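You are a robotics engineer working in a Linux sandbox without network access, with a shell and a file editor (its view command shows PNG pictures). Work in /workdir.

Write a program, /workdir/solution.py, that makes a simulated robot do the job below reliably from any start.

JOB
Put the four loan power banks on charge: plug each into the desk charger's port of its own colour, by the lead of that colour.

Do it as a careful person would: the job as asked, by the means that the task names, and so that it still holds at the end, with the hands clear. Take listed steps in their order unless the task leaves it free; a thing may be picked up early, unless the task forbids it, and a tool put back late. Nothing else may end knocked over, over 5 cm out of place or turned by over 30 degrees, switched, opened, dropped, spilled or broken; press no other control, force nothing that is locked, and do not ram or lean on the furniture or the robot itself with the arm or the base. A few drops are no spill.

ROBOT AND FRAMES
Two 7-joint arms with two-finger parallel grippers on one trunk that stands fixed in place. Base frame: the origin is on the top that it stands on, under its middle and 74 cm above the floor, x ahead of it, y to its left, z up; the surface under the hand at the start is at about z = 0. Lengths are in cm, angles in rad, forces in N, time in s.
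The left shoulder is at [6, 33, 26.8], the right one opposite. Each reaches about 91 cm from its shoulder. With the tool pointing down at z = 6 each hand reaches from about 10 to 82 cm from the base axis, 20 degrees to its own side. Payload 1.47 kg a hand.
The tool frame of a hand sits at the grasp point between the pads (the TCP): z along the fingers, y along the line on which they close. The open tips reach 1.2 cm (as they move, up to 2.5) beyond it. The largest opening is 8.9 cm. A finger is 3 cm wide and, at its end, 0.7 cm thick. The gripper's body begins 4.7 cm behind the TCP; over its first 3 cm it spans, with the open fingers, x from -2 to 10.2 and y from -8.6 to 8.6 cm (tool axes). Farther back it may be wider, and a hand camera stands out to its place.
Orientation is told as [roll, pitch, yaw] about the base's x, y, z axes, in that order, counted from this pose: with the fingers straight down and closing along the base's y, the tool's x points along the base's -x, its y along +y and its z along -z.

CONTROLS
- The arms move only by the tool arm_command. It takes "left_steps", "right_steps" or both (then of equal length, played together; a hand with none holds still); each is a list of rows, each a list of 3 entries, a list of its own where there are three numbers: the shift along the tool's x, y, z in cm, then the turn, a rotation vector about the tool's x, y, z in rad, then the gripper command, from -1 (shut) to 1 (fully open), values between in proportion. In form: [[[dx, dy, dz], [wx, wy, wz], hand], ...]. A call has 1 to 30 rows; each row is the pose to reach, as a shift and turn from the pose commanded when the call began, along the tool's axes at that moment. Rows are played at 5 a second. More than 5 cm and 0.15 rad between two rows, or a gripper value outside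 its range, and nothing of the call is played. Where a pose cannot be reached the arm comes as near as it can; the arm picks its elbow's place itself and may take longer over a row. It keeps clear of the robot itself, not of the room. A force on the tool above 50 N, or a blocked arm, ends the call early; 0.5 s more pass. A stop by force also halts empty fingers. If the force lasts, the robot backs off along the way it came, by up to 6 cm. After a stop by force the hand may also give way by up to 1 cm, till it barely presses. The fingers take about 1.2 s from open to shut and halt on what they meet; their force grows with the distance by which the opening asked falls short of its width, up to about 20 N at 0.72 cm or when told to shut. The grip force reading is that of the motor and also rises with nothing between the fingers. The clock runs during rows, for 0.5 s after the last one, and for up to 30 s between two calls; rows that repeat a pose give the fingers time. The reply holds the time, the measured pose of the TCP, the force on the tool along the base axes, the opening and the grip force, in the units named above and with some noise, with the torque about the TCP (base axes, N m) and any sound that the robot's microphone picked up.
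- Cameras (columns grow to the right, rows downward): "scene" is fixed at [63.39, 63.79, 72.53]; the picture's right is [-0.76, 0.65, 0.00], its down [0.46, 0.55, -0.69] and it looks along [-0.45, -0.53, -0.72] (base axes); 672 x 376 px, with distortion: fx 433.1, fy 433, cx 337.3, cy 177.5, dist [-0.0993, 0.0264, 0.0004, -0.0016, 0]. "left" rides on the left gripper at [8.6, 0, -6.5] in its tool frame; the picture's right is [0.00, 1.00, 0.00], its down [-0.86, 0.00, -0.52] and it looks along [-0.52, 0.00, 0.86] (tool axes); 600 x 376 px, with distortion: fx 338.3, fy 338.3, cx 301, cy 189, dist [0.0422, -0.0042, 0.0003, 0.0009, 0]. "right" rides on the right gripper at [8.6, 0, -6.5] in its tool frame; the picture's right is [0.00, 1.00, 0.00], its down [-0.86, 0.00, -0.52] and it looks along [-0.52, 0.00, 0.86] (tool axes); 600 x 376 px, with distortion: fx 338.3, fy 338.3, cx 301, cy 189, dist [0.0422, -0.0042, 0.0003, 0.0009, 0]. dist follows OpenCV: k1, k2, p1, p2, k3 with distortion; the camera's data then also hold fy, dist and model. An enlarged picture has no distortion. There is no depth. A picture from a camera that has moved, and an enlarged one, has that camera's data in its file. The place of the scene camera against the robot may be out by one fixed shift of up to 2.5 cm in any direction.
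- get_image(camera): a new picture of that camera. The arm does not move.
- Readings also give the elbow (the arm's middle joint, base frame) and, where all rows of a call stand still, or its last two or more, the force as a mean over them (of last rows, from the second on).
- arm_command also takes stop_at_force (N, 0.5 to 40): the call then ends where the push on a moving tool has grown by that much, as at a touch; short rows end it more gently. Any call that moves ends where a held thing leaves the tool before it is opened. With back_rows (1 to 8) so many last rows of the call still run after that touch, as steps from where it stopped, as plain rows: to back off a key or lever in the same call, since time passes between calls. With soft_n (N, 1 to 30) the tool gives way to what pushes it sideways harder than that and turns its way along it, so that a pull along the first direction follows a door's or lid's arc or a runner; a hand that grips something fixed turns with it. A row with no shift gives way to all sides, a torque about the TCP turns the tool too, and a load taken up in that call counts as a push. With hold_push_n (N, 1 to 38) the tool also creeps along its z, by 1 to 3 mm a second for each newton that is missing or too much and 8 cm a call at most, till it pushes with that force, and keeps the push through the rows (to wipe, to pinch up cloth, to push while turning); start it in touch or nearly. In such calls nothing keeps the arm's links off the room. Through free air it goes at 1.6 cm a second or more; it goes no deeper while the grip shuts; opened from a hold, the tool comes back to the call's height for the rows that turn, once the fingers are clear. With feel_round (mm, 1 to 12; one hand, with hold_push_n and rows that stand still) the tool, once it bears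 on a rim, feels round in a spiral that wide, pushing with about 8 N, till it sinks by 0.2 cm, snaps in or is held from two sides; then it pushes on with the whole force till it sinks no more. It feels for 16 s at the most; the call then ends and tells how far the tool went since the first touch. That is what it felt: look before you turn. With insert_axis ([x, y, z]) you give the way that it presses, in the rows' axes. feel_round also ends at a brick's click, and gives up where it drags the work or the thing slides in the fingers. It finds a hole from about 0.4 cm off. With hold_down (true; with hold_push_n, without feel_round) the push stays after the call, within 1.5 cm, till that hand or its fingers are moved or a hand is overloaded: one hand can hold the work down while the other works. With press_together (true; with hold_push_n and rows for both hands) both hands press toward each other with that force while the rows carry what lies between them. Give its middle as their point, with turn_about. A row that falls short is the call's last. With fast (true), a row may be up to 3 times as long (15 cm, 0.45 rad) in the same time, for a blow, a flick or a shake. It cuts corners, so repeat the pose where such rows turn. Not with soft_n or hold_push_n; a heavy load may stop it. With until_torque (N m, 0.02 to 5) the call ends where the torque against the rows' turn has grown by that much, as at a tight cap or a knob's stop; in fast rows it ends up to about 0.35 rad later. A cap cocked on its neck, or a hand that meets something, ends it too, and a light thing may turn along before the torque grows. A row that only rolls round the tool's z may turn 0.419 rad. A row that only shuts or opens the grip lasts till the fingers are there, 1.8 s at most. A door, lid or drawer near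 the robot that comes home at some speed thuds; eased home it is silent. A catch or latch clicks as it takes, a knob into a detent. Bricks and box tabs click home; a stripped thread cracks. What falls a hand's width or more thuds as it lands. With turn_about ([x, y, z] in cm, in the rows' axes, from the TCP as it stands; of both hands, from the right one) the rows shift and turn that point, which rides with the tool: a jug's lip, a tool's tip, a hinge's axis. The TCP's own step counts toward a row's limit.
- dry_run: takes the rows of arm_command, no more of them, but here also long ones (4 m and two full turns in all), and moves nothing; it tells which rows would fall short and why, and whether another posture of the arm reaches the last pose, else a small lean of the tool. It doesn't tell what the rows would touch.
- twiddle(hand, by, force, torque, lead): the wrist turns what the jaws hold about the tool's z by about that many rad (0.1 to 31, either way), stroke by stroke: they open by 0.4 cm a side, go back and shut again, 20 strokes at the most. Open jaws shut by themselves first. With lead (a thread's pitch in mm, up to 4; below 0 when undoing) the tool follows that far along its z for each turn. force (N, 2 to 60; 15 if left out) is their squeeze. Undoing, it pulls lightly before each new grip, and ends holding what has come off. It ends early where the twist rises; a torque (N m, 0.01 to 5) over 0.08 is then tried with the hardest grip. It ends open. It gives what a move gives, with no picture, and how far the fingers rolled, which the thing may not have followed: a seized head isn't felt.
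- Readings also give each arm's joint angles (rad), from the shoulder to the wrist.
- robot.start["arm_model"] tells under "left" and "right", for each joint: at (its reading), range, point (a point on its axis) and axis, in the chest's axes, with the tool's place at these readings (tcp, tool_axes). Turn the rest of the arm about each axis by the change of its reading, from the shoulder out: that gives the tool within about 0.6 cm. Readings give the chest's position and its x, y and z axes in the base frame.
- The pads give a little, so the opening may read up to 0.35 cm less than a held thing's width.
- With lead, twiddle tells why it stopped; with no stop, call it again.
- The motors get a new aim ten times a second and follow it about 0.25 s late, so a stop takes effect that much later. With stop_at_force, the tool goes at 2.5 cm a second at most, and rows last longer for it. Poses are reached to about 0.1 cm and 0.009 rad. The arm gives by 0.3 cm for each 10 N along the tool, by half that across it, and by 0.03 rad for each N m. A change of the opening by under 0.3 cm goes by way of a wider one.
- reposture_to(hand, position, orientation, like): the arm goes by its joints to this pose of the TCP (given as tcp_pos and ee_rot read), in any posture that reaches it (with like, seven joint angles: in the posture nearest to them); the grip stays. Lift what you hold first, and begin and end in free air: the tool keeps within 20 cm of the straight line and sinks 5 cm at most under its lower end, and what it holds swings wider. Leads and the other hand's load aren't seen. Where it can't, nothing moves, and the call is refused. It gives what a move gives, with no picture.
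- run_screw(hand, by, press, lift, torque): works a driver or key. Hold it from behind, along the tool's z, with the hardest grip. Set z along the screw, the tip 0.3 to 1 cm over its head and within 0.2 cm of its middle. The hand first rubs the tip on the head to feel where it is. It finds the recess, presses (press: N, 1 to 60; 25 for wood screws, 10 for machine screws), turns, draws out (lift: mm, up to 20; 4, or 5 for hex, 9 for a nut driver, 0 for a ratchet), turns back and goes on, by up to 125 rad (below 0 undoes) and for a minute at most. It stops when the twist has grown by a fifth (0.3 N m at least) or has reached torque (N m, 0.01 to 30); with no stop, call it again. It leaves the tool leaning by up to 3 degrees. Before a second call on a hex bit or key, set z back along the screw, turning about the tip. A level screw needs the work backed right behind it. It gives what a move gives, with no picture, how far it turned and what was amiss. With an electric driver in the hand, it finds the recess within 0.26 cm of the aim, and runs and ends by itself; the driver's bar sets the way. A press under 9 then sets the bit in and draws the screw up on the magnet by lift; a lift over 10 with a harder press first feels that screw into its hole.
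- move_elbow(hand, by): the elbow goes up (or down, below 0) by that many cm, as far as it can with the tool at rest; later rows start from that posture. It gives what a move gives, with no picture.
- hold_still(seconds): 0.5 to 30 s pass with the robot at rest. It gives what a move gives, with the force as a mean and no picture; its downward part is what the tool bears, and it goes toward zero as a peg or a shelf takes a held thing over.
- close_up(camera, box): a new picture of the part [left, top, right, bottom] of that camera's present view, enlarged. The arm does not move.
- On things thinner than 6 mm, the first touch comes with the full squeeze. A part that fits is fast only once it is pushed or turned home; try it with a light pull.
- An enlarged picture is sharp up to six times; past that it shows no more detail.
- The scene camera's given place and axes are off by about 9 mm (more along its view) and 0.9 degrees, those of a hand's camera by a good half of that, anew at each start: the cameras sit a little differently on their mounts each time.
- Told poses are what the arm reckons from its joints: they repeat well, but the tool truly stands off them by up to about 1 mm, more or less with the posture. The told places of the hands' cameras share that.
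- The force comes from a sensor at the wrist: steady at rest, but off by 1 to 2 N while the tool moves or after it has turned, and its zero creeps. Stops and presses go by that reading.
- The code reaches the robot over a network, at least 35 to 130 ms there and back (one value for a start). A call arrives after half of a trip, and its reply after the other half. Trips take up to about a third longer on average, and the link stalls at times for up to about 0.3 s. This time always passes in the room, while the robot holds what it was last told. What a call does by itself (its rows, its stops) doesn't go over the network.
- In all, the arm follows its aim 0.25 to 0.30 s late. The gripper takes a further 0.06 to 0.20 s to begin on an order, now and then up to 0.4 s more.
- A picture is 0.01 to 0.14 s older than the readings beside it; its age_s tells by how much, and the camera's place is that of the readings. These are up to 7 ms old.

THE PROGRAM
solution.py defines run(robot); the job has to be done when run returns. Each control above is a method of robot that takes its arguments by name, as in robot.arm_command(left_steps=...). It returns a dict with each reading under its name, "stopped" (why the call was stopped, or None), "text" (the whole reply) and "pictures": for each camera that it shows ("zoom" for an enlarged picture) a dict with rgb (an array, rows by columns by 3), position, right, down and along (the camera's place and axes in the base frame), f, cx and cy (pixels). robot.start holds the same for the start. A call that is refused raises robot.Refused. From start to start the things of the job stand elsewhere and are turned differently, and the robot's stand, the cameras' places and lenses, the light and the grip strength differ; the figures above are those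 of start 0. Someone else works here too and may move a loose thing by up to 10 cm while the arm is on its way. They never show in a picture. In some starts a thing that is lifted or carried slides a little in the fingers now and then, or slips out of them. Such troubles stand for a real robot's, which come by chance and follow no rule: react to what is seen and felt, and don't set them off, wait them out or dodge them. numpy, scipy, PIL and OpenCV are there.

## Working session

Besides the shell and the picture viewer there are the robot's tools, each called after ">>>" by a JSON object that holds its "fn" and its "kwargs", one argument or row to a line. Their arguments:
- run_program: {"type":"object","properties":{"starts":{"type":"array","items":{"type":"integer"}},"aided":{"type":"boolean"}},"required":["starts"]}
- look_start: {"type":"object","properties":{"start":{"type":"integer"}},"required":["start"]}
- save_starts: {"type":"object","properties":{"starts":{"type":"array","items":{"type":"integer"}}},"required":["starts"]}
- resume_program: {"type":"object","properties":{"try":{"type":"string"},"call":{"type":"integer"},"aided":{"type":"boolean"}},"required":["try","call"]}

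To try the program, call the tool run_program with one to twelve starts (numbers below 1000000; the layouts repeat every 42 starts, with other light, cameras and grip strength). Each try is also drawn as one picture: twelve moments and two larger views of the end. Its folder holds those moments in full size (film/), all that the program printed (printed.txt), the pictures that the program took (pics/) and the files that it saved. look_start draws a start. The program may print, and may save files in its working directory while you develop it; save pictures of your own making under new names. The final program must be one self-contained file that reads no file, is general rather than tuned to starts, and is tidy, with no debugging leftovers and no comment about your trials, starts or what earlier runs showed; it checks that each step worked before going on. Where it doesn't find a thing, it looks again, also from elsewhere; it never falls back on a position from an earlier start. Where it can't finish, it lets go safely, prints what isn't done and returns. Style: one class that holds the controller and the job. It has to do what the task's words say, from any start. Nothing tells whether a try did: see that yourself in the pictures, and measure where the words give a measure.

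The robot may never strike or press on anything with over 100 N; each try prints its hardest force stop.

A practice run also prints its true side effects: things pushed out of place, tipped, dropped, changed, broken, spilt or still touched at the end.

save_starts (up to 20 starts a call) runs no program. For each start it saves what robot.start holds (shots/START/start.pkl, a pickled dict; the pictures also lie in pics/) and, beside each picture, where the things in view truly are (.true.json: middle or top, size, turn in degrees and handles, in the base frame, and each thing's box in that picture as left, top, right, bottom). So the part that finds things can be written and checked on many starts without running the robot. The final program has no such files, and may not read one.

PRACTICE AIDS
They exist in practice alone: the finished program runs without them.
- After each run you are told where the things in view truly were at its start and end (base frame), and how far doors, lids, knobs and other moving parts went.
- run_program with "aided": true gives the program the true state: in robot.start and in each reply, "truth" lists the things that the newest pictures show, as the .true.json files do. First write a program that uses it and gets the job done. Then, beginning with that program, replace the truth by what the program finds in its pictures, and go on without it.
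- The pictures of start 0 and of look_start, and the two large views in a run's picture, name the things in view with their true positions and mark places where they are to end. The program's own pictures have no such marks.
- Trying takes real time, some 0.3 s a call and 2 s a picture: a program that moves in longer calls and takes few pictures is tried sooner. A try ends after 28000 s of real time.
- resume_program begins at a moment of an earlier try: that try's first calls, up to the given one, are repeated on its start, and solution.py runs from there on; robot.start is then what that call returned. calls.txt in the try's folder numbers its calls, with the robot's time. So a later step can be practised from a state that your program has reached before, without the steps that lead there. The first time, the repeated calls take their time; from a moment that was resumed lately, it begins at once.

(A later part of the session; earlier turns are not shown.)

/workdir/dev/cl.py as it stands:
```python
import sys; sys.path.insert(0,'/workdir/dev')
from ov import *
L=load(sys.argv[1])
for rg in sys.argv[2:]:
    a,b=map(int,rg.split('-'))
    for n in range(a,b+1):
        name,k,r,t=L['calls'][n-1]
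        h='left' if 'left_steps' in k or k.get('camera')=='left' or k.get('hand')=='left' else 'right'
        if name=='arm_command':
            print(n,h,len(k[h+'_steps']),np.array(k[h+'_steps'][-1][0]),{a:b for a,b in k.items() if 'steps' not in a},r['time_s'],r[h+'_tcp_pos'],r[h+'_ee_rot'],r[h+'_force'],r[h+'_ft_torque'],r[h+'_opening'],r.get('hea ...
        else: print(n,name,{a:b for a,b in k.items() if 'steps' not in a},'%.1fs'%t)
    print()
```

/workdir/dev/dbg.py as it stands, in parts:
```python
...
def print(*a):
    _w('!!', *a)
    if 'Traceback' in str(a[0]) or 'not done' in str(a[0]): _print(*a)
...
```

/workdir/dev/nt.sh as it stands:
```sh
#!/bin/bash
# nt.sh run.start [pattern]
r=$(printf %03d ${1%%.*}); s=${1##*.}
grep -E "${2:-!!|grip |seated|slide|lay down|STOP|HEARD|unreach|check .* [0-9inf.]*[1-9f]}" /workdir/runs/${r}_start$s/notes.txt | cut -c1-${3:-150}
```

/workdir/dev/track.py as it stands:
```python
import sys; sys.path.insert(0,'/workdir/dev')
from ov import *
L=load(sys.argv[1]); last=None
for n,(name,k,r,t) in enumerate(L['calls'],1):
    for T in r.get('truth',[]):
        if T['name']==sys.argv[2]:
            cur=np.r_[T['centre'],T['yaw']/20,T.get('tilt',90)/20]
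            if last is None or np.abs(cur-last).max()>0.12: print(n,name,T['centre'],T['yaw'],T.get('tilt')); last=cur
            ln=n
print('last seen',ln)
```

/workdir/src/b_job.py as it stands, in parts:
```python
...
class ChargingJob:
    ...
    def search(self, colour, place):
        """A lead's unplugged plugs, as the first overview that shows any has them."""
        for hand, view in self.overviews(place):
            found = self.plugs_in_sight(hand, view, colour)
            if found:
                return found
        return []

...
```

>>> {"fn": "run_program", "kwargs": {
  "starts": [4,22,31,2,5,10,13,14,15,24,35,39],
  "aided": true
}}

```text
start 4: the program ran to its end; ended at 698 s after 546 calls; force stops 0; side effects: none; picture: runs/021_start4/film.png
truly, at the start (base frame, cm): blue charging lead middle [31.7, 45.3, 0.2]; wide blue plug middle [42.7, 40.4, 0.5], turned -128.0 degrees; small blue plug middle [38.8, 35.8, 0.4], turned -128.0 degrees; red charging lead middle [34.1, -6.4, 0.2]; wide red plug middle [30.2, 1.8, 0.5], turned 37.0 degrees; small red plug middle [35.1, 5.3, 0.4], turned 37.0 degrees; yellow charging lead middle [33.2, -18.5, 0.2]; wide yellow plug middle [32.8, -30.5, 0.5], turned 163.0 degrees; small yellow plug middle [27.1, -28.6, 0.4], turned 163.0 degrees; green charging lead middle [25.7, -36.5, 0.2]; wide green plug middle [38.5, -36.1, 0.5], turned -122.0 degrees; small green plug middle [35.2, -41.2, 0.4], turned -122.0 degrees
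truly, at the end (base frame, cm): blue charging lead middle [33.6, -18.5, 2.6]; wide blue plug middle [41.8, -10.1, 4.2], turned -90.0 degrees; small blue plug middle [41.6, -19.5, 4.2], turned 90.0 degrees; red charging lead middle [35.5, 5.4, 2.0]; wide red plug middle [41.8, -3.3, 4.2], turned -90.0 degrees; small red plug middle [41.6, 18.5, 4.2], turned -90.0 degrees; yellow charging lead middle [32.1, 4.2, 2.2]; wide yellow plug middle [41.8, 0.1, 4.2], turned -90.0 degrees; small yellow plug middle [41.6, 9.5, 4.2], turned -90.0 degrees; green charging lead middle [35.7, -14.2, 2.5]; wide green plug middle [41.8, -6.7, 4.2], turned -90.0 degrees; small green plug middle [41.6, -28.5, 4.2], turned -90.0 degrees
seated 8 real 1096 cpu 24

start 22: the program ran to its end; ended at 479 s after 392 calls; force stops 0; side effects: none; picture: runs/021_start22/film.png
truly, at the start (base frame, cm): blue charging lead middle [22.5, 40.3, 0.2]; wide blue plug middle [34.1, 43.0, 0.5], turned -91.0 degrees; small blue plug middle [33.8, 37.0, 0.4], turned -92.0 degrees; red charging lead middle [31.1, 3.9, 0.2]; wide red plug middle [26.5, 11.1, 0.5], turned 25.0 degrees; small red plug middle [32.0, 13.4, 0.4], turned 25.0 degrees; yellow charging lead middle [33.3, -0.7, 0.2]; wide yellow plug middle [39.8, -3.1, 0.5], turned -160.0 degrees; small yellow plug middle [34.1, -5.0, 0.4], turned -160.0 degrees; green charging lead middle [29.2, -32.4, 0.2]; wide green plug middle [40.7, -35.5, 0.5], turned -120.0 degrees; small green plug middle [37.6, -40.7, 0.4], turned -120.0 degrees
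truly, at the end (base frame, cm): blue charging lead middle [34.2, -9.6, 3.5]; wide blue plug middle [41.8, -0.1, 4.2], turned -90.0 degrees; small blue plug middle [41.6, -9.5, 4.2], turned -90.0 degrees; red charging lead middle [36.1, 15.2, 2.4]; wide red plug middle [41.8, 6.7, 4.2], turned -90.0 degrees; small red plug middle [41.6, 28.5, 4.2], turned -90.0 degrees; yellow charging lead middle [36.1, 16.1, 2.1]; wide yellow plug middle [41.8, 10.1, 4.2], turned -90.0 degrees; small yellow plug middle [41.6, 19.5, 4.2], turned -90.0 degrees; green charging lead middle [37.6, -3.5, 2.4]; wide green plug middle [41.8, 3.3, 4.2], turned -90.0 degrees; small green plug middle [41.6, -18.5, 4.2], turned -90.0 degrees
seated 8 real 758 cpu 19

start 31: the program ran to its end; ended at 554 s after 452 calls; force stops 0; side effects: none; picture: runs/021_start31/film.png
truly, at the start (base frame, cm): blue charging lead middle [43.7, 32.3, 0.2]; wide blue plug middle [55.1, 35.7, 0.5], turned -88.0 degrees; small blue plug middle [55.2, 29.7, 0.4], turned -88.0 degrees; red charging lead middle [30.7, -3.5, 0.2]; wide red plug middle [34.0, 8.0, 0.5], turned -31.0 degrees; small red plug middle [39.1, 4.8, 0.4], turned -31.0 degrees; yellow charging lead middle [41.4, -7.3, 4.0]; wide yellow plug middle [38.3, -18.3, 0.5], turned 144.0 degrees; small yellow plug middle [33.6, -14.6, 0.4], turned 144.0 degrees; green charging lead middle [31.1, -53.1, 0.2]; wide green plug middle [41.9, -48.0, 0.5], turned -79.0 degrees; small green plug middle [42.8, -53.9, 0.4], turned -79.0 degrees
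truly, at the end (base frame, cm): blue charging lead middle [35.5, -19.8, 4.4]; wide blue plug middle [41.8, -10.2, 4.2], turned -89.0 degrees; small blue plug middle [41.6, -19.5, 4.2], turned 90.0 degrees; red charging lead middle [32.5, 5.5, 3.6]; wide red plug middle [41.8, -3.3, 4.2], turned -90.0 degrees; small red plug middle [41.6, 18.5, 4.2], turned -90.0 degrees; yellow charging lead middle [32.8, 6.9, 3.8]; wide yellow plug middle [41.8, 0.1, 4.2], turned -90.0 degrees; small yellow plug middle [41.6, 9.5, 4.2], turned -90.0 degrees; green charging lead middle [37.6, -17.4, 2.3]; wide green plug middle [41.8, -6.7, 4.2], turned -90.0 degrees; small green plug middle [41.6, -28.5, 4.2], turned -90.0 degrees
seated 8 real 895 cpu 21

start 2: the program ran to its end; ended at 528 s after 402 calls; force stops 0; side effects: none; picture: runs/021_start2/film.png
truly, at the start (base frame, cm): blue charging lead middle [30.9, 29.3, 0.2]; wide blue plug middle [38.2, 38.8, 0.5], turned -52.0 degrees; small blue plug middle [41.7, 34.0, 0.4], turned -52.0 degrees; red charging lead middle [33.1, 14.6, 0.2]; wide red plug middle [32.2, 26.4, 0.5], turned -10.0 degrees; small red plug middle [38.1, 25.4, 0.4], turned -10.0 degrees; yellow charging lead middle [33.2, -12.8, 0.2]; wide yellow plug middle [37.2, -24.1, 0.5], turned -175.0 degrees; small yellow plug middle [31.2, -24.4, 0.4], turned -175.0 degrees; green charging lead middle [22.5, -49.1, 0.2]; wide green plug middle [31.4, -41.1, 0.5], turned -63.0 degrees; small green plug middle [34.0, -46.5, 0.4], turned -63.0 degrees
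truly, at the end (base frame, cm): blue charging lead middle [30.4, -9.5, 2.0]; wide blue plug middle [41.8, -5.1, 4.2], turned -90.0 degrees; small blue plug middle [41.6, -14.5, 4.2], turned -90.0 degrees; red charging lead middle [36.4, 15.2, 3.7]; wide red plug middle [41.8, 1.7, 4.2], turned -93.0 degrees; small red plug middle [41.6, 23.5, 4.2], turned -90.0 degrees; yellow charging lead middle [32.5, 11.4, 2.2]; wide yellow plug middle [41.8, 5.1, 4.2], turned -90.0 degrees; small yellow plug middle [41.6, 14.5, 4.2], turned -90.0 degrees; green charging lead middle [35.2, -8.2, 2.7]; wide green plug middle [41.8, -1.7, 4.2], turned -90.0 degrees; small green plug middle [41.6, -23.5, 4.2], turned -90.0 degrees
seated 8 real 857 cpu 19

start 5: the program ran to its end; ended at 490 s after 389 calls; force stops 0; side effects: none; picture: runs/021_start5/film.png
truly, at the start (base frame, cm): blue charging lead middle [23.1, 48.6, 0.2]; wide blue plug middle [34.8, 51.1, 0.5], turned -92.0 degrees; small blue plug middle [34.4, 45.1, 0.4], turned -92.0 degrees; red charging lead middle [36.0, 9.4, 0.3]; wide red plug middle [28.9, 20.0, 0.5], turned 20.0 degrees; small red plug middle [34.6, 21.9, 0.4], turned 20.0 degrees; yellow charging lead middle [23.3, 12.5, 0.2]; wide yellow plug middle [26.3, 0.9, 0.5], turned 180.0 degrees; small yellow plug middle [20.3, 1.1, 0.4], turned 180.0 degrees; green charging lead middle [38.1, -33.1, 0.2]; wide green plug middle [48.0, -26.4, 0.5], turned -71.0 degrees; small green plug middle [49.9, -32.1, 0.4], turned -71.0 degrees
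truly, at the end (base frame, cm): blue charging lead middle [33.4, -1.5, 3.2]; wide blue plug middle [41.8, 4.9, 4.2], turned -90.0 degrees; small blue plug middle [41.6, -4.5, 4.2], turned 90.0 degrees; red charging lead middle [39.1, 18.1, 1.8]; wide red plug middle [41.8, 11.7, 4.2], turned -90.0 degrees; small red plug middle [41.6, 33.5, 4.2], turned -90.0 degrees; yellow charging lead middle [32.7, 20.6, 2.1]; wide yellow plug middle [41.8, 15.1, 4.2], turned -90.0 degrees; small yellow plug middle [41.6, 24.5, 4.2], turned -90.0 degrees; green charging lead middle [36.1, 0.0, 2.8]; wide green plug middle [41.8, 8.3, 4.2], turned -90.0 degrees; small green plug middle [41.6, -13.5, 4.2], turned -90.0 degrees
seated 8 real 796 cpu 20

start 10: the program ran to its end; ended at 494 s after 398 calls; force stops 0; side effects: none; picture: runs/021_start10/film.png
truly, at the start (base frame, cm): blue charging lead middle [28.6, 41.9, 0.2]; wide blue plug middle [40.5, 40.8, 0.5], turned -110.0 degrees; small blue plug middle [38.3, 35.2, 0.4], turned -110.0 degrees; red charging lead middle [31.5, 7.5, 0.2]; wide red plug middle [25.5, 18.1, 0.5], turned 11.0 degrees; small red plug middle [32.2, 19.3, 0.4], turned 19.0 degrees; yellow charging lead middle [34.8, 2.6, 0.4]; wide yellow plug middle [38.2, -7.8, 0.5], turned -177.0 degrees; small yellow plug middle [32.9, -9.7, 0.4], turned -179.0 degrees; green charging lead middle [34.3, -40.3, 0.2]; wide green plug middle [45.8, -43.5, 0.5], turned -120.0 degrees; small green plug middle [42.7, -48.6, 0.4], turned -120.0 degrees
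truly, at the end (base frame, cm): blue charging lead middle [33.8, -13.6, 3.7]; wide blue plug middle [41.8, -5.1, 4.2], turned -90.0 degrees; small blue plug middle [41.6, -14.5, 4.2], turned -90.0 degrees; red charging lead middle [34.9, 10.3, 1.8]; wide red plug middle [41.8, 1.7, 4.2], turned -90.0 degrees; small red plug middle [41.6, 23.5, 4.2], turned -90.0 degrees; yellow charging lead middle [35.3, 14.1, 2.5]; wide yellow plug middle [41.8, 5.1, 4.2], turned -90.0 degrees; small yellow plug middle [41.6, 14.5, 4.2], turned -90.0 degrees; green charging lead middle [37.0, -12.3, 2.5]; wide green plug middle [41.8, -1.7, 4.2], turned -90.0 degrees; small green plug middle [41.6, -23.5, 4.2], turned -90.0 degrees
seated 8 real 836 cpu 18

start 13: the program ran to its end; ended at 494 s after 391 calls; force stops 0; side effects: none; picture: runs/021_start13/film.png
truly, at the start (base frame, cm): blue charging lead middle [23.7, 35.2, 0.2]; wide blue plug middle [34.9, 31.0, 0.5], turned -125.0 degrees; small blue plug middle [31.3, 26.2, 0.4], turned -125.0 degrees; red charging lead middle [32.3, -4.7, 0.4]; wide red plug middle [30.5, 8.1, 0.5], turned -3.0 degrees; small red plug middle [36.3, 5.5, 0.5], turned -6.0 degrees; yellow charging lead middle [32.3, -5.4, 0.4]; wide yellow plug middle [35.3, -17.0, 0.5], turned -176.0 degrees; small yellow plug middle [29.1, -16.7, 0.5], turned 177.0 degrees; green charging lead middle [23.5, -48.4, 0.2]; wide green plug middle [35.3, -46.8, 0.5], turned -97.0 degrees; small green plug middle [34.5, -52.7, 0.4], turned -97.0 degrees
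truly, at the end (base frame, cm): blue charging lead middle [30.4, -14.6, 1.8]; wide blue plug middle [41.8, -10.1, 4.2], turned -90.0 degrees; small blue plug middle [41.6, -19.5, 4.2], turned -90.0 degrees; red charging lead middle [34.6, 4.6, 2.3]; wide red plug middle [41.8, -3.3, 4.2], turned -90.0 degrees; small red plug middle [41.6, 18.5, 4.2], turned -90.0 degrees; yellow charging lead middle [31.4, 4.4, 2.4]; wide yellow plug middle [41.8, 0.1, 4.2], turned 90.0 degrees; small yellow plug middle [41.6, 9.5, 4.2], turned -90.0 degrees; green charging lead middle [35.4, -13.1, 2.8]; wide green plug middle [41.8, -6.7, 4.2], turned -90.0 degrees; small green plug middle [41.6, -28.5, 4.2], turned -90.0 degrees
seated 8 real 795 cpu 19

start 14: the program ran to its end; ended at 512 s after 382 calls; force stops 0; side effects: none; picture: runs/021_start14/film.png
truly, at the start (base frame, cm): blue charging lead middle [25.3, 35.3, 0.2]; wide blue plug middle [36.9, 32.2, 0.5], turned -120.0 degrees; small blue plug middle [33.8, 27.0, 0.4], turned -120.0 degrees; red charging lead middle [25.9, -1.2, 0.2]; wide red plug middle [27.3, 10.7, 0.5], turned -25.0 degrees; small red plug middle [33.0, 8.4, 0.4], turned -21.0 degrees; yellow charging lead middle [28.5, -1.0, 0.3]; wide yellow plug middle [31.5, -12.7, 0.5], turned 176.0 degrees; small yellow plug middle [25.5, -12.4, 0.5], turned -179.0 degrees; green charging lead middle [20.6, -48.5, 0.2]; wide green plug middle [30.3, -41.4, 0.5], turned -68.0 degrees; small green plug middle [32.3, -47.1, 0.4], turned -68.0 degrees
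truly, at the end (base frame, cm): blue charging lead middle [34.7, -13.8, 4.1]; wide blue plug middle [41.8, -5.1, 4.2], turned -90.0 degrees; small blue plug middle [41.6, -14.6, 4.2], turned 90.0 degrees; red charging lead middle [35.0, 9.8, 1.9]; wide red plug middle [41.8, 1.7, 4.2], turned -90.0 degrees; small red plug middle [41.6, 23.5, 4.2], turned -90.0 degrees; yellow charging lead middle [32.0, 9.7, 2.4]; wide yellow plug middle [41.8, 5.1, 4.2], turned -90.0 degrees; small yellow plug middle [41.6, 14.5, 4.2], turned -90.0 degrees; green charging lead middle [35.1, -8.1, 2.8]; wide green plug middle [41.8, -1.7, 4.2], turned -90.0 degrees; small green plug middle [41.6, -23.5, 4.2], turned -90.0 degrees
seated 8 real 791 cpu 19

start 15: the program ran to its end; ended at 379 s after 327 calls; force stops 0; side effects: none; picture: runs/021_start15/film.png
truly, at the start (base frame, cm): blue charging lead middle [22.3, 35.6, 0.2]; wide blue plug middle [34.2, 34.3, 0.5], turned -111.0 degrees; small blue plug middle [31.9, 28.8, 0.4], turned -111.0 degrees; red charging lead middle [32.6, 8.0, 0.2]; wide red plug middle [27.8, 19.0, 0.5], turned 9.0 degrees; small red plug middle [33.8, 19.8, 0.4], turned 9.0 degrees; yellow charging lead middle [25.9, -10.6, 0.2]; wide yellow plug middle [31.5, -21.2, 0.5], turned -167.0 degrees; small yellow plug middle [25.7, -22.4, 0.4], turned -167.0 degrees; green charging lead middle [26.4, -38.0, 0.2]; wide green plug middle [37.3, -33.1, 0.5], turned -80.0 degrees; small green plug middle [38.1, -39.1, 0.4], turned -80.0 degrees
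truly, at the end (base frame, cm): blue charging lead middle [34.7, -20.0, 2.7]; wide blue plug middle [41.8, -10.2, 4.2], turned -90.0 degrees; small blue plug middle [41.6, -19.6, 4.2], turned -90.0 degrees; red charging lead middle [34.2, 7.0, 2.8]; wide red plug middle [41.8, -3.3, 4.2], turned -90.0 degrees; small red plug middle [41.6, 18.5, 4.2], turned -90.0 degrees; yellow charging lead middle [32.5, 2.1, 2.7]; wide yellow plug middle [41.8, 0.1, 4.2], turned -90.0 degrees; small yellow plug middle [41.6, 9.5, 4.2], turned -90.0 degrees; green charging lead middle [30.8, -18.0, 1.7]; wide green plug middle [41.8, -6.8, 4.2], turned -90.0 degrees; small green plug middle [41.6, -28.5, 4.2], turned -90.0 degrees
seated 8 real 640 cpu 15

start 24: the program ran to its end; ended at 578 s after 445 calls; force stops 0; side effects: none; picture: runs/021_start24/film.png
truly, at the start (base frame, cm): blue charging lead middle [30.6, 39.0, 0.2]; wide blue plug middle [38.0, 48.3, 0.5], turned -53.0 degrees; small blue plug middle [41.5, 43.4, 0.4], turned -53.0 degrees; red charging lead middle [31.2, 3.8, 0.3]; wide red plug middle [32.9, 15.6, 0.5], turned -26.0 degrees; small red plug middle [38.4, 13.1, 0.4], turned -22.0 degrees; yellow charging lead middle [24.8, 1.7, 0.3]; wide yellow plug middle [29.9, -9.2, 0.5], turned -165.0 degrees; small yellow plug middle [24.0, -10.1, 0.4], turned -169.0 degrees; green charging lead middle [20.5, -49.4, 0.2]; wide green plug middle [28.2, -40.2, 0.5], turned -54.0 degrees; small green plug middle [31.5, -45.2, 0.4], turned -54.0 degrees
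truly, at the end (base frame, cm): blue charging lead middle [33.4, -11.3, 4.0]; wide blue plug middle [41.8, -5.1, 4.2], turned -90.0 degrees; small blue plug middle [41.6, -14.5, 4.2], turned 90.0 degrees; red charging lead middle [35.8, 11.4, 2.5]; wide red plug middle [41.8, 1.7, 4.2], turned -90.0 degrees; small red plug middle [41.6, 23.5, 4.2], turned -90.0 degrees; yellow charging lead middle [33.6, 13.4, 2.1]; wide yellow plug middle [41.8, 5.1, 4.2], turned -90.0 degrees; small yellow plug middle [41.6, 14.5, 4.2], turned -90.0 degrees; green charging lead middle [35.8, -7.7, 2.9]; wide green plug middle [41.8, -1.7, 4.2], turned -90.0 degrees; small green plug middle [41.6, -23.5, 4.2], turned -90.0 degrees
seated 8 real 875 cpu 23

start 35: the program ran to its end; ended at 514 s after 421 calls; force stops 0; side effects: none; picture: runs/021_start35/film.png
truly, at the start (base frame, cm): blue charging lead middle [29.0, 27.8, 0.2]; wide blue plug middle [39.8, 33.0, 0.5], turned -79.0 degrees; small blue plug middle [40.8, 27.1, 0.4], turned -79.0 degrees; red charging lead middle [28.5, 1.5, 0.2]; wide red plug middle [29.9, 13.4, 0.5], turned -21.0 degrees; small red plug middle [35.5, 11.0, 0.4], turned -21.0 degrees; yellow charging lead middle [14.8, -8.3, 0.2]; wide yellow plug middle [23.1, -16.9, 0.5], turned -151.0 degrees; small yellow plug middle [17.7, -19.7, 0.4], turned -151.0 degrees; green charging lead middle [31.9, -56.4, 0.2]; wide green plug middle [39.3, -47.0, 0.5], turned -53.0 degrees; small green plug middle [42.8, -51.9, 0.4], turned -53.0 degrees
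truly, at the end (base frame, cm): blue charging lead middle [34.9, -18.7, 3.8]; wide blue plug middle [41.8, -10.2, 4.2], turned -90.0 degrees; small blue plug middle [41.6, -19.5, 4.2], turned 90.0 degrees; red charging lead middle [34.5, 7.9, 2.7]; wide red plug middle [41.8, -3.3, 4.2], turned -90.0 degrees; small red plug middle [41.6, 18.5, 4.2], turned -90.0 degrees; yellow charging lead middle [32.2, 3.4, 2.5]; wide yellow plug middle [41.8, 0.1, 4.2], turned -90.0 degrees; small yellow plug middle [41.6, 9.5, 4.2], turned -90.0 degrees; green charging lead middle [37.8, -17.3, 2.3]; wide green plug middle [41.8, -6.7, 4.2], turned -90.0 degrees; small green plug middle [41.6, -28.5, 4.2], turned -90.0 degrees
seated 8 real 824 cpu 21

start 39: the program ran to its end; ended at 397 s after 323 calls; force stops 0; side effects: none; picture: runs/021_start39/film.png
truly, at the start (base frame, cm): blue charging lead middle [40.1, 45.6, 0.2]; wide blue plug middle [52.1, 46.1, 0.5], turned -102.0 degrees; small blue plug middle [50.6, 40.3, 0.4], turned -102.0 degrees; red charging lead middle [31.1, 14.4, 0.2]; wide red plug middle [33.9, 26.0, 0.5], turned -28.0 degrees; small red plug middle [39.1, 23.1, 0.4], turned -28.0 degrees; yellow charging lead middle [34.8, -16.8, 0.2]; wide yellow plug middle [37.6, -28.5, 0.5], turned 179.0 degrees; small yellow plug middle [31.6, -28.2, 0.4], turned 179.0 degrees; green charging lead middle [39.7, -46.8, 0.2]; wide green plug middle [51.1, -43.1, 0.5], turned -87.0 degrees; small green plug middle [51.2, -49.1, 0.4], turned -87.0 degrees
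truly, at the end (base frame, cm): blue charging lead middle [34.8, -13.8, 3.9]; wide blue plug middle [41.8, -5.1, 4.2], turned -90.0 degrees; small blue plug middle [41.6, -14.6, 4.2], turned 90.0 degrees; red charging lead middle [34.2, 9.8, 2.4]; wide red plug middle [41.8, 1.7, 4.2], turned -90.0 degrees; small red plug middle [41.6, 23.5, 4.2], turned -90.0 degrees; yellow charging lead middle [32.3, 10.7, 2.1]; wide yellow plug middle [41.8, 5.1, 4.2], turned -90.0 degrees; small yellow plug middle [41.6, 14.5, 4.2], turned -90.0 degrees; green charging lead middle [37.7, -12.0, 2.3]; wide green plug middle [41.8, -1.7, 4.2], turned -90.0 degrees; small green plug middle [41.6, -23.5, 4.2], turned -90.0 degrees
seated 8 real 677 cpu 16
```

```bash
cd /workdir && cp -r src src_021 && python3 dev/story.py 21; cat runs/021_*/notes.txt | grep ' check ' | uniq | python3 -c "
import sys,re,numpy as np
R=[]
for l in sys.stdin:
    m=re.search(r'check (\w+) (\w+) (\S+) \[(.*)\] (\S+)',l); x=list(map(float,m[4].split())); R.append([float(m[3])]+x+[float(m[5])])
    if abs(x[3])>0.035 or abs(x[4])>0.015 or float(m[5])>0.05 or float(m[3])>0 or x[0]<-0.05: print(l.strip())
R=np.array(R); print(len(R)); np.set_printoptions(precision=3,suppress=True); print(np.percentile(R,[0,5,50,95,100],axis=0))"
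```

```text
021_start10 494s: rs | rw | ys | 165:yw R x0.8 lean0.24 r0.60 z0.8 o1.68 <yellow lead: the plug has slipped from the grip> | 167:yw R x0.8 lean0.24 LAY | 193:yw R x0.8 lean0.21 r0.50 z0.7 o1.73 LAY | yw | 255:gs R x0.8 r0.20 z0.4 o1.27 IN | gw | 309:bs L x0.8 lean0.08 r0.37 z0.5 o1.27 LAY | bw | bs
021_start13 494s: rs | rw | ys | yw | 188:gs R x0.8 o1.28 LAY | gs | gw | 273:bw L x0.8 o1.6 LAY | bw | 333:bs L x2.1 o1.31 h0.20 LAY | 364:bs R x0.8 r0.26 z0.3 o1.28 IN
021_start14 512s: rs | rw | ys | 163:yw R x0.8 lean-0.21 r-0.29 z0.7 o1.61 IN | 188:gs R x0.8 r-0.15 z0.3 o1.28 LAY | 215:gs R x0.8 o1.28 LAY | gs | gw | 298:bw L x0.8 o1.61 LAY | bw | bs
021_start15 379s: rs | rw | yw | ys | 182:gw R x0.8 o1.6 LAY | gs | gw | bw | bs
/021_start2 528s: rs | rw | yw | ys | 184:gs R x0.8 o1.28 LAY | 211:gs R x0.8 o1.28 LAY | gs | gw | 294:bs L x0.8 o1.28 LAY | bw | 336:TUG | 344:bs L x-6.3 o0.27 h0.25 LAY | 375:bs R x0.8 r0.36 z0.3 o1.24 IN
021_start22 479s: rs | rw | ys | 159:yw L x-1.4 o1.6 LAY | 186:yw L x-1.4 o1.6 LAY | 216:yw R x-1.4 o1.6 LAY | yw | gs | gw | bw | 366:bs L x0.8 r-0.15 z0.4 o1.29 IN
021_start24 578s: rs | rw | ys | yw | 188:gs R x0.8 o1.29 LAY | 215:gs R x0.8 o1.29 LAY | 242:gs R x0.8 o1.24 LAY | 273:gs R x0.8 r-0.16 z0.3 o1.24 IN | gw | 324:bs L x0.8 o1.29 LAY | bw | 385:bs L x0.8 lean0.02 r0.26 z0.3 o1.29 <blue lead: the plug sits badly in the fingers> | 387:bs L x0.8 lean0.02 LAY | 418:bs R x0.8 lean0.07 r0.27 z0.4 o1.29 IN
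021_start31 554s: rs | 104:rw L x2.0 o1.6 h0.20 LAY | rw | ys | yw | 218:gs R x0.8 o1.27 LAY | gs | gw | 303:bs L x0.8 lean0.09 r0.28 z0.5 o1.27 LAY | bw | 359:bs L x-1.4 o1.27 LAY | 394:bs R x0.8 o1.25 <blue lead: the plug sits badly in the fingers> | 396:bs R x0.8 LAY | bs
021_start35 514s: rs | rw | yw | ys | 183:gs R x0.8 o1.29 LAY | gs | gw | 268:bs L x0.8 o1.23 LAY | 287:bw L x2.0 r1.46 z0.5 m0.075 <blue lead: the plug does not lie as it was seen> | 303:bw L x2.0 r1.45 z0.4 m0.074 <blue lead: the plug does not lie as it was seen> | 327:bw L x-1.4 r1.61 z0.4 m0.057 o1.29 LAY | bw | bs
021_start39 397s: rw | rs | yw | ys | gs | gw | 239:bs L x0.8 o1.27 LAY | bw | bs
/021_start4 698s: rs | rw | yw | ys | gs | gw | 246:bs L x0.8 lean0.06 r0.33 z0.4 o1.28 LAY | 273:bw L x0.8 o1.59 LAY | bw | 338:bs L x0.8 o1.28 <blue lead: the plug sits badly in the fingers> | 340:bs L x0.8 LAY | 369:bs R x0.8 lean0.02 r0.27 z0.3 o1.13 h0.56 <blue lead: the plug has slipped from the grip> | 371:bs R x0.8 lean0.02 LAY | 379:slide bs | 408:bs R x0.8 o1.25 h0.25 <P stopped in row 8 (right hand): the held thing left the tool; the comma> | 408: <blue lead: the right hand did not get through: stopped in row 8 (right h> | 432: <wide blue plug: it has come loose> | 439:bs R x0.8 o1.59 <RD pop> | bw | 489:bs L x2.1 o1.25 LAY | 519:bs R x0.8 r-0.28 z0.3 o1.28 IN
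/021_start5 490s: rs | 102:rw R x-1.4 o1.6 LAY | rw | ys | yw | gs | gw | 276:bw L x0.8 o1.6 LAY | bw | 332:bs L x-1.4 r-0.18 z0.3 o1.28 LAY | bs
[389 516s] check red wide 0.0 [-0.014  0.042  0.01   0.023 -0.048] 0.014
[391 477s] check blue wide 0.0 [ 0.043  0.014  0.053 -0.039 -0.007] 0.02
[440 544s] check yellow wide 0.0 [ 0.03   0.001  0.073 -0.042  0.006] 0.014
[432 565s] check blue wide 0.25 [-0.285 -0.153 -0.058  0.02   0.12 ] 0.019
[467 607s] check blue wide 0.0 [ 0.034 -0.054 -0.09  -0.04  -0.002] 0.014
[545 696s] check blue small 0.0 [ 0.024 -0.029  0.004 -0.064  0.014] 0.027
110
[[ 0.    -0.285 -0.153 -0.15  -0.064 -0.048  0.01 ]
 [ 0.     0.011 -0.101 -0.096 -0.031 -0.009  0.012]
 [ 0.     0.031 -0.013 -0.01  -0.012 -0.002  0.017]
 [ 0.     0.051  0.063  0.083  0.008  0.006  0.031]
 [ 0.25   0.072  0.133  0.154  0.023  0.12   0.037]]
```

```bash
cd /workdir && python3 dev/track.py 21.2 "wide red plug" | tail -20
```

```text
1 reposture_to [32.2, 26.4, 0.5] -10.0 88
71 arm_command [32.1, 26.3, 0.5] -25.0 88
76 arm_command [32.1, 26.3, 0.5] -28.0 88
99 arm_command [38.3, 1.8, 4.2] -90.0 89
101 arm_command [39.5, 1.7, 4.3] -90.0 91
103 arm_command [40.1, 1.7, 4.3] -90.0 91
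104 arm_command [41.8, 1.7, 4.2] -90.0 90
161 arm_command [41.8, 1.8, 4.3] -94.0 87
last seen 402
```

```bash
cd /workdir && dev/nt.sh 21.4 'room|hover|lay down|inspect|hold|edges|picked|slide|!!|HEARD|STOP|second' 220 | awk -F'[][ ]' '$2>300 && $2<445' | uniq; python3 dev/track.py 21.4 "small blue plug" | awk '$1>300 && $1<445'
```

```text
[301 391s] edges [-1.16  1.07] 0.065 0.493
[301 391s] hold blue wide [ 0.767  0.065 -2.227  0.036] [0.006 0.065 0.006 0.027]
[312 407s] room [(1, 0, 0), (1, 0, 0), (1, 0, 0), (1, 0, 0)]
[313 410s] hover blue small left [29.262 18.97   2.62   0.     0.     1.573] 0.85 True 0.0
[322 415s] inspect blue small [29.303 19.816  0.339  0.129  0.021  1.557] 0.023
[322 415s] room [(1, 0, 0), (1, 0, 0), (1, 0, 0), (1, 0, 0)]
[324 418s] hover blue small left [29.291 18.966  2.62   0.     0.     1.557] 0.85 True 0.0
[328 424s] picked left [ 0.069 -0.006  0.03   0.002  0.    -0.002] 1.28
[330 430s] edges [-1.01  1.03] 0.039 0.489
[330 430s] hold blue small [ 0.892  0.039 -2.272  0.02 ] [ 0.037  0.039  0.039 -0.001]
[338 442s] edges [-0.62  1.3 ] 0.046 0.436
[338 442s] hold blue small [ 0.261  0.046 -1.724  0.153] [0.    0.007 0.536 0.133]
[338 442s] !! blue lead: the plug sits badly in the fingers
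[340 447s] lay down 0.693 [ 31.9   -19.517   0.4     0.      0.      0.001] [0. 0. 0. 0. 0. 0.]
[349 461s] room [(1, 0, 2), (1, 0, 2), (1, 2, 2), (1, 0, 1)]
[350 463s] hover blue small right [ 33.285 -18.395   2.62    0.      0.      0.214] 2.1 False 0.0
[359 468s] inspect blue small [ 35.29  -17.876   0.347   0.273  -0.023   0.198] 0.025
[359 468s] room [(1, 0, 0), (1, 0, 0), (1, 0, 0), (1, 0, 0)]
[361 471s] hover blue small right [ 34.466 -18.094   2.662   0.023   0.      0.198] 0.85 True 0.0
[365 478s] second bite 0.548 1.25
[368 482s] picked right [ 0.014 -0.036  0.558 -0.     0.001  0.001] 1.13
[369 484s] !! blue lead: the plug has slipped from the grip
[371 490s] lay down 1.301 [ 27.1   -13.56    0.4     0.      0.      0.002] [ 1.939 -1.231  0.     0.     0.005 -0.   ]
[379 502s] room [(1, 2, 2), (1, 2, 0), (1, 2, 2)]
[379 502s] slide out blue small [ 37.76  -13.812   0.4     0.      0.     -0.174] right 1.2 0
[388 519s] room [(1, 0, 2), (1, 0, 2), (1, 0, 2), (1, 0, 2)]
[389 522s] hover blue small right [ 33.37  -13.633   2.62    0.      0.     -0.263] 0.85 True 0.0
[398 527s] inspect blue small [ 34.239 -13.752   0.24   -0.091   0.024  -0.3  ] 0.033
[398 527s] room [(1, 0, 2), (1, 0, 2), (1, 0, 2), (1, 0, 0)]
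[400 530s] hover blue small right [ 33.427 -13.501   2.62    0.      0.     -0.3  ] 0.85 True 0.0
[404 536s] second bite 0.26 1.28
[407 540s] picked right [ 0.053  0.091  0.25  -0.002  0.005  0.   ] 1.25
[408 542s] STOP stopped in row 8 (right hand): the held thing left the tool; the commanded pose is now the measured one
[408 542s] !! blue lead: the right hand did not get through: stopped in row 8 (right hand): the held thing left the tool; the commanded pose is now the measured one
[432 565s] !! wide blue plug: it has come loose
[437 574s] picked right [-0.036  0.08   0.047  0.    -0.002  0.005] 1.59
[439 579s] HEARD pop
[440 579s] edges [-1.09  1.14] -0.104 0.525
[440 579s] hold blue wide [ 0.83  -0.104 -2.188  0.048] [ 0.059 -0.104  0.061  0.027]
329 arm_command [38.6, -19.5, 4.3] 90.0 91
331 arm_command [39.9, -19.5, 4.3] 90.0 91
333 arm_command [40.4, -19.5, 4.4] 90.0 91
334 arm_command [41.4, -19.5, 4.2] 90.0 89
336 arm_command [40.5, -19.6, 4.3] 90.0 89
337 arm_command [38.5, -19.5, 4.2] 90.0 89
339 arm_command [38.5, -19.5, 6.5] 90.0 89
340 arm_command [33.0, -19.5, 6.6] 90.0 88
341 arm_command [33.0, -19.5, 1.5] 90.0 88
342 arm_command [33.0, -19.5, 0.4] 90.0 88
343 arm_command [33.7, -19.1, 0.4] 89.0 90
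344 arm_command [35.6, -17.8, 0.4] 101.0 90
364 arm_command [35.7, -17.6, 0.4] 103.0 90
365 arm_command [35.7, -17.8, 0.5] 101.0 90
366 arm_command [35.9, -17.8, 0.4] 99.0 90
369 arm_command [38.9, -19.6, 4.1] 90.0 89
370 arm_command [38.9, -19.6, 5.9] 90.0 89
371 arm_command [38.0, -13.9, 1.1] 78.0 92
375 arm_command [38.0, -13.9, 1.0] 77.0 97
382 arm_command [38.0, -13.9, 0.9] 78.0 94
383 arm_command [38.0, -13.8, 0.7] 79.0 90
384 arm_command [34.5, -13.8, 0.4] 74.0 90
403 arm_command [34.5, -13.5, 0.4] 73.0 90
404 arm_command [34.5, -13.8, 0.4] 73.0 90
405 arm_command [34.6, -13.6, 0.4] 73.0 90
407 arm_command [34.5, -13.8, 0.5] 73.0 90
408 arm_command [35.7, -12.2, 0.4] 93.0 90
```

```bash
cd /workdir && cat dev/ovs.py dev/pv.py; python3 dev/ovs.py 3 0.7 21.4:310-480
```

```text
"""ovs.py out cols scale run:a-b ... : overview pictures, cropped"""
import sys; sys.path.insert(0,'/workdir/dev')
from ov import *
ims=[];names=[]
for a in sys.argv[3:]:
    run,r=a.split(':'); lo,hi=map(int,r.split('-')); L=load(run)
    for n in range(lo,min(hi,len(L['calls']))+1):
        if L['calls'][n-1][0]=='get_image': ims.append(pic(L,n)[:300]); names.append(f'{run}:{n}')
mont(ims,int(sys.argv[1]),'/workdir/v/t.png',float(sys.argv[2]),names); print(names)
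"""pv.py run cols scale n n n ... | all (get_image pictures)"""
import sys; sys.path.insert(0,'/workdir/dev')
from ov import *
L=load(sys.argv[1]); a=sys.argv[4:]
full=[i+1 for i,c in enumerate(L['calls']) if c[0]=='get_image']
anyp=[i+1 for i,c in enumerate(L['calls']) if c[2]['pictures']]
ns=[]
for x in a:
    if ':' in x: ns+=eval(f'full[{x}]')
    elif '-' in x: lo,hi=map(int,x.split('-')); ns+=[n for n in anyp if lo<=n<=hi]
    else: ns.append(int(x))
def im(n):
    Ns=[N for N in L['notes'] if N['n']==n]
    return overlay(L,Ns[-1]) if Ns else pic(L,n)
mont([im(n) for n in ns],int(sys.argv[2]),'/workdir/v/t.png',float(sys.argv[3]),ns); print(ns)
['21.4:311', '21.4:348', '21.4:378', '21.4:387', '21.4:469']
```

View /workdir/v/t.png

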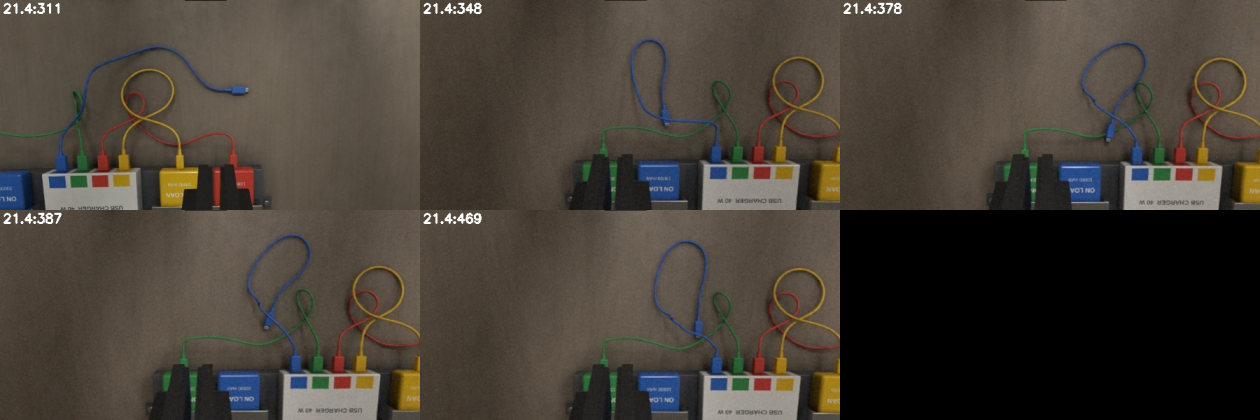

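```bash
cd /workdir && python3 dev/cl.py 21.4 329-338; dev/nt.sh 21.4 'press|port' | awk -F'[][ ]' '$2>328 && $2<340'; for r in 24 31; do dev/nt.sh 21.$r 'press|port |hold|!!|picked|inspect' | uniq | tail -22 | head -14;  python3 dev/track.py 21.$r "small blue plug" | tail -18; done
```

```text
329 left 27 [38.329 -8.648 -3.881] {} 430.2 [37.43, -19.51, 6.47] [-0.004, -0.023, -0.004] [0.1, -0.1, 0.4] [-0.02, 0.03, 0.02] 1.28   14.1s
330 close_up {'camera': 'left', 'box': [209, 208, 407, 333]} 1.4s
331 left 3 [-1.306 -0.028  0.058] {} 431.7 [38.73, -19.51, 6.46] [-0.004, -0.023, -0.004] [0.4, 0.1, 0.4] [-0.06, 0.08, 0.02] 1.28   3.5s
332 close_up {'camera': 'left', 'box': [259, 297, 359, 360]} 1.0s
333 left 2 [-0.598 -0.011 -0.058] {} 432.9 [39.33, -19.52, 6.58] [-0.004, -0.022, 0.005] [0.3, 0.1, 0.4] [-0.05, 0.06, 0.03] 1.28   2.4s
334 left 17 [-2.293 -0.003  0.047] {'stop_at_force': 18} 436.6 [40.31, -19.56, 6.49] [0.007, -0.016, 0.0] [1.6, 0.2, -1.1] [-0.09, -0.07, -0.04] 1.28  stopped in row 15 (left hand): the force on the tool changed 9.0s
335 left 14 [-1.887 -0.002  0.039] {'stop_at_force': 26} 439.8 [40.32, -19.56, 6.5] [0.004, -0.011, 0.002] [-1.2, 0.8, -0.4] [-0.02, 0.02, -0.02] 1.28  stopped in row 13 (left hand): the force on the tool changed 9.3s
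336 left 4 [ 1.    -0.001 -0.006] {} 441.2 [39.38, -19.6, 6.57] [0.003, -0.023, 0.001] [0.4, -0.1, 0.0] [0.02, 0.07, 0.0] 1.25   4.0s
337 left 3 [1.97  0.022 0.041] {} 442.5 [37.4, -19.49, 6.42] [0.003, -0.023, 0.001] [0.2, -0.1, 0.0] [0.01, 0.03, 0.0] 1.25   4.3s
338 close_up {'camera': 'left', 'box': [207, 196, 412, 324]} 1.2s

[332 432s] port match 0.65 [-0.01  0.  ]
[332 432s] port blue small [ 0.   -0.01  0.    0.    0.    0.  ]
[334 437s] press 18 0.633  [1.6, 0.2, -1.1]
[335 440s] press 26 0.631  [-1.2, 0.8, -0.4]
[343 442s] inspect blue wide [37.577 48.001  0.391 -0.03   0.018  0.637] 0.019
[349 451s] picked left [-0.005 -0.005  0.03  -0.002  0.001 -0.005] 1.61
[352 462s] hold blue wide [ 0.763  0.039 -2.253  0.015] [ 0.004  0.039  0.005 -0.003]
[354 463s] port match 0.758 [0.05 0.  ]
[354 463s] port blue wide [-0.    0.05  0.    0.    0.    0.  ]
[356 468s] press 18 0.145  [-1.9, -0.6, -0.7]
[359 470s] hold blue wide [ 0.618  0.029 -2.08   0.045] [ 0.    -0.01   0.171  0.03 ]
[361 472s] port match 0.747 [-0.04  0.01]
[361 472s] port blue wide [ 0.   -0.04  0.01  0.    0.    0.  ]
[363 477s] press 18 1.074 snap [4.0, -1.5, -2.7]
[364 480s] press 26 1.198 snap [-0.7, 0.5, 0.3]
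[377 493s] inspect blue small [27.19  20.644  0.339  0.256  0.05   1.143] 0.02
[383 502s] picked left [-0.006 -0.013 -0.015  0.003 -0.005  0.004] 1.29
[385 508s] hold blue small [ 0.78   0.007 -2.389 -0.164] [-0.073  0.007 -0.084 -0.214]
323 arm_command [41.5, 43.5, 6.6] -54.0 90
324 arm_command [32.8, 40.4, 6.6] -54.0 90
325 arm_command [32.9, 40.4, 1.6] -54.0 90
326 arm_command [32.9, 40.4, 0.4] -53.0 90
350 arm_command [30.9, 34.6, 0.9] -74.0 72
351 arm_command [27.4, 20.8, 0.4] 153.0 90
383 arm_command [27.3, 20.9, 0.4] 156.0 90
384 arm_command [38.7, -14.4, 4.0] 90.0 108
386 arm_command [38.7, -14.5, 6.4] 90.0 108
387 arm_command [30.8, -14.5, 6.4] 90.0 106
388 arm_command [30.7, -14.5, 1.4] 90.0 106
389 arm_command [30.7, -14.5, 0.8] 90.0 105
390 arm_command [30.7, -14.4, 0.5] 87.0 85
413 arm_command [38.7, -14.6, 4.1] 90.0 88
415 arm_command [40.0, -14.5, 4.2] 90.0 92
417 arm_command [40.5, -14.6, 4.2] 90.0 92
418 arm_command [41.6, -14.5, 4.2] 90.0 92
last seen 445
[277 326s] press 18 1.242 snap [-1.0, 0.1, -0.2]
[295 344s] inspect blue small [54.802 29.715  0.485  0.283 -0.029  0.04 ] 0.025
[301 352s] picked left [-0.03  -0.009  0.014 -0.     0.003 -0.004] 1.27
[322 384s] inspect blue wide [53.87  35.448  0.418 -0.035  0.016  0.264] 0.018
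[328 393s] picked left [-0.015 -0.013  0.03   0.    -0.001 -0.001] 1.6
[331 404s] hold blue wide [ 0.769 -0.026 -2.229  0.03 ] [ 0.003 -0.026  0.004  0.014]
[333 405s] port match 0.913 [ 0.03 -0.02]
[333 405s] port blue wide [-0.    0.03 -0.02  0.    0.    0.  ]
[335 410s] press 18 1.25 snap [5.1, -2.7, -2.3]
[351 424s] inspect blue small [31.422 14.563  0.464  0.095 -0.062  1.076] 0.04
[357 433s] picked left [-0.093 -0.061 -0.044  0.002 -0.001  0.006] 1.27
[386 478s] inspect blue small [15.518  0.604  0.448 -0.129 -0.142  1.323] 0.024
[392 486s] picked right [-0.01  -0.02  -0.028 -0.005 -0.002  0.002] 1.25
[394 490s] hold blue small [ 0.856 -0.016 -2.185 -0.251] [-0.011 -0.016 -0.012 -0.109]
359 arm_command [16.8, 0.0, 6.3] 129.0 115
360 arm_command [16.8, 0.0, 1.4] 129.0 115
362 arm_command [16.7, 0.3, 0.7] 145.0 100
363 arm_command [15.5, 1.0, 0.6] 166.0 99
393 arm_command [38.6, -19.6, 4.2] 90.0 105
395 arm_command [38.7, -19.6, 6.6] 90.0 105
396 arm_command [30.7, -19.7, 6.7] 90.0 113
397 arm_command [30.6, -19.6, 1.7] 90.0 113
398 arm_command [30.7, -19.5, 1.2] 90.0 113
399 arm_command [30.9, -19.2, 0.7] 92.0 100
400 arm_command [31.0, -16.4, 0.6] 122.0 99
401 reposture_to [30.8, -15.7, 0.6] 130.0 99
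412 arm_command [30.7, -15.5, 0.6] 133.0 98
422 arm_command [38.6, -19.6, 4.4] 90.0 90
424 arm_command [39.9, -19.5, 4.3] 90.0 91
426 arm_command [40.4, -19.5, 4.3] 90.0 91
427 arm_command [41.6, -19.5, 4.2] 90.0 90
last seen 452
```

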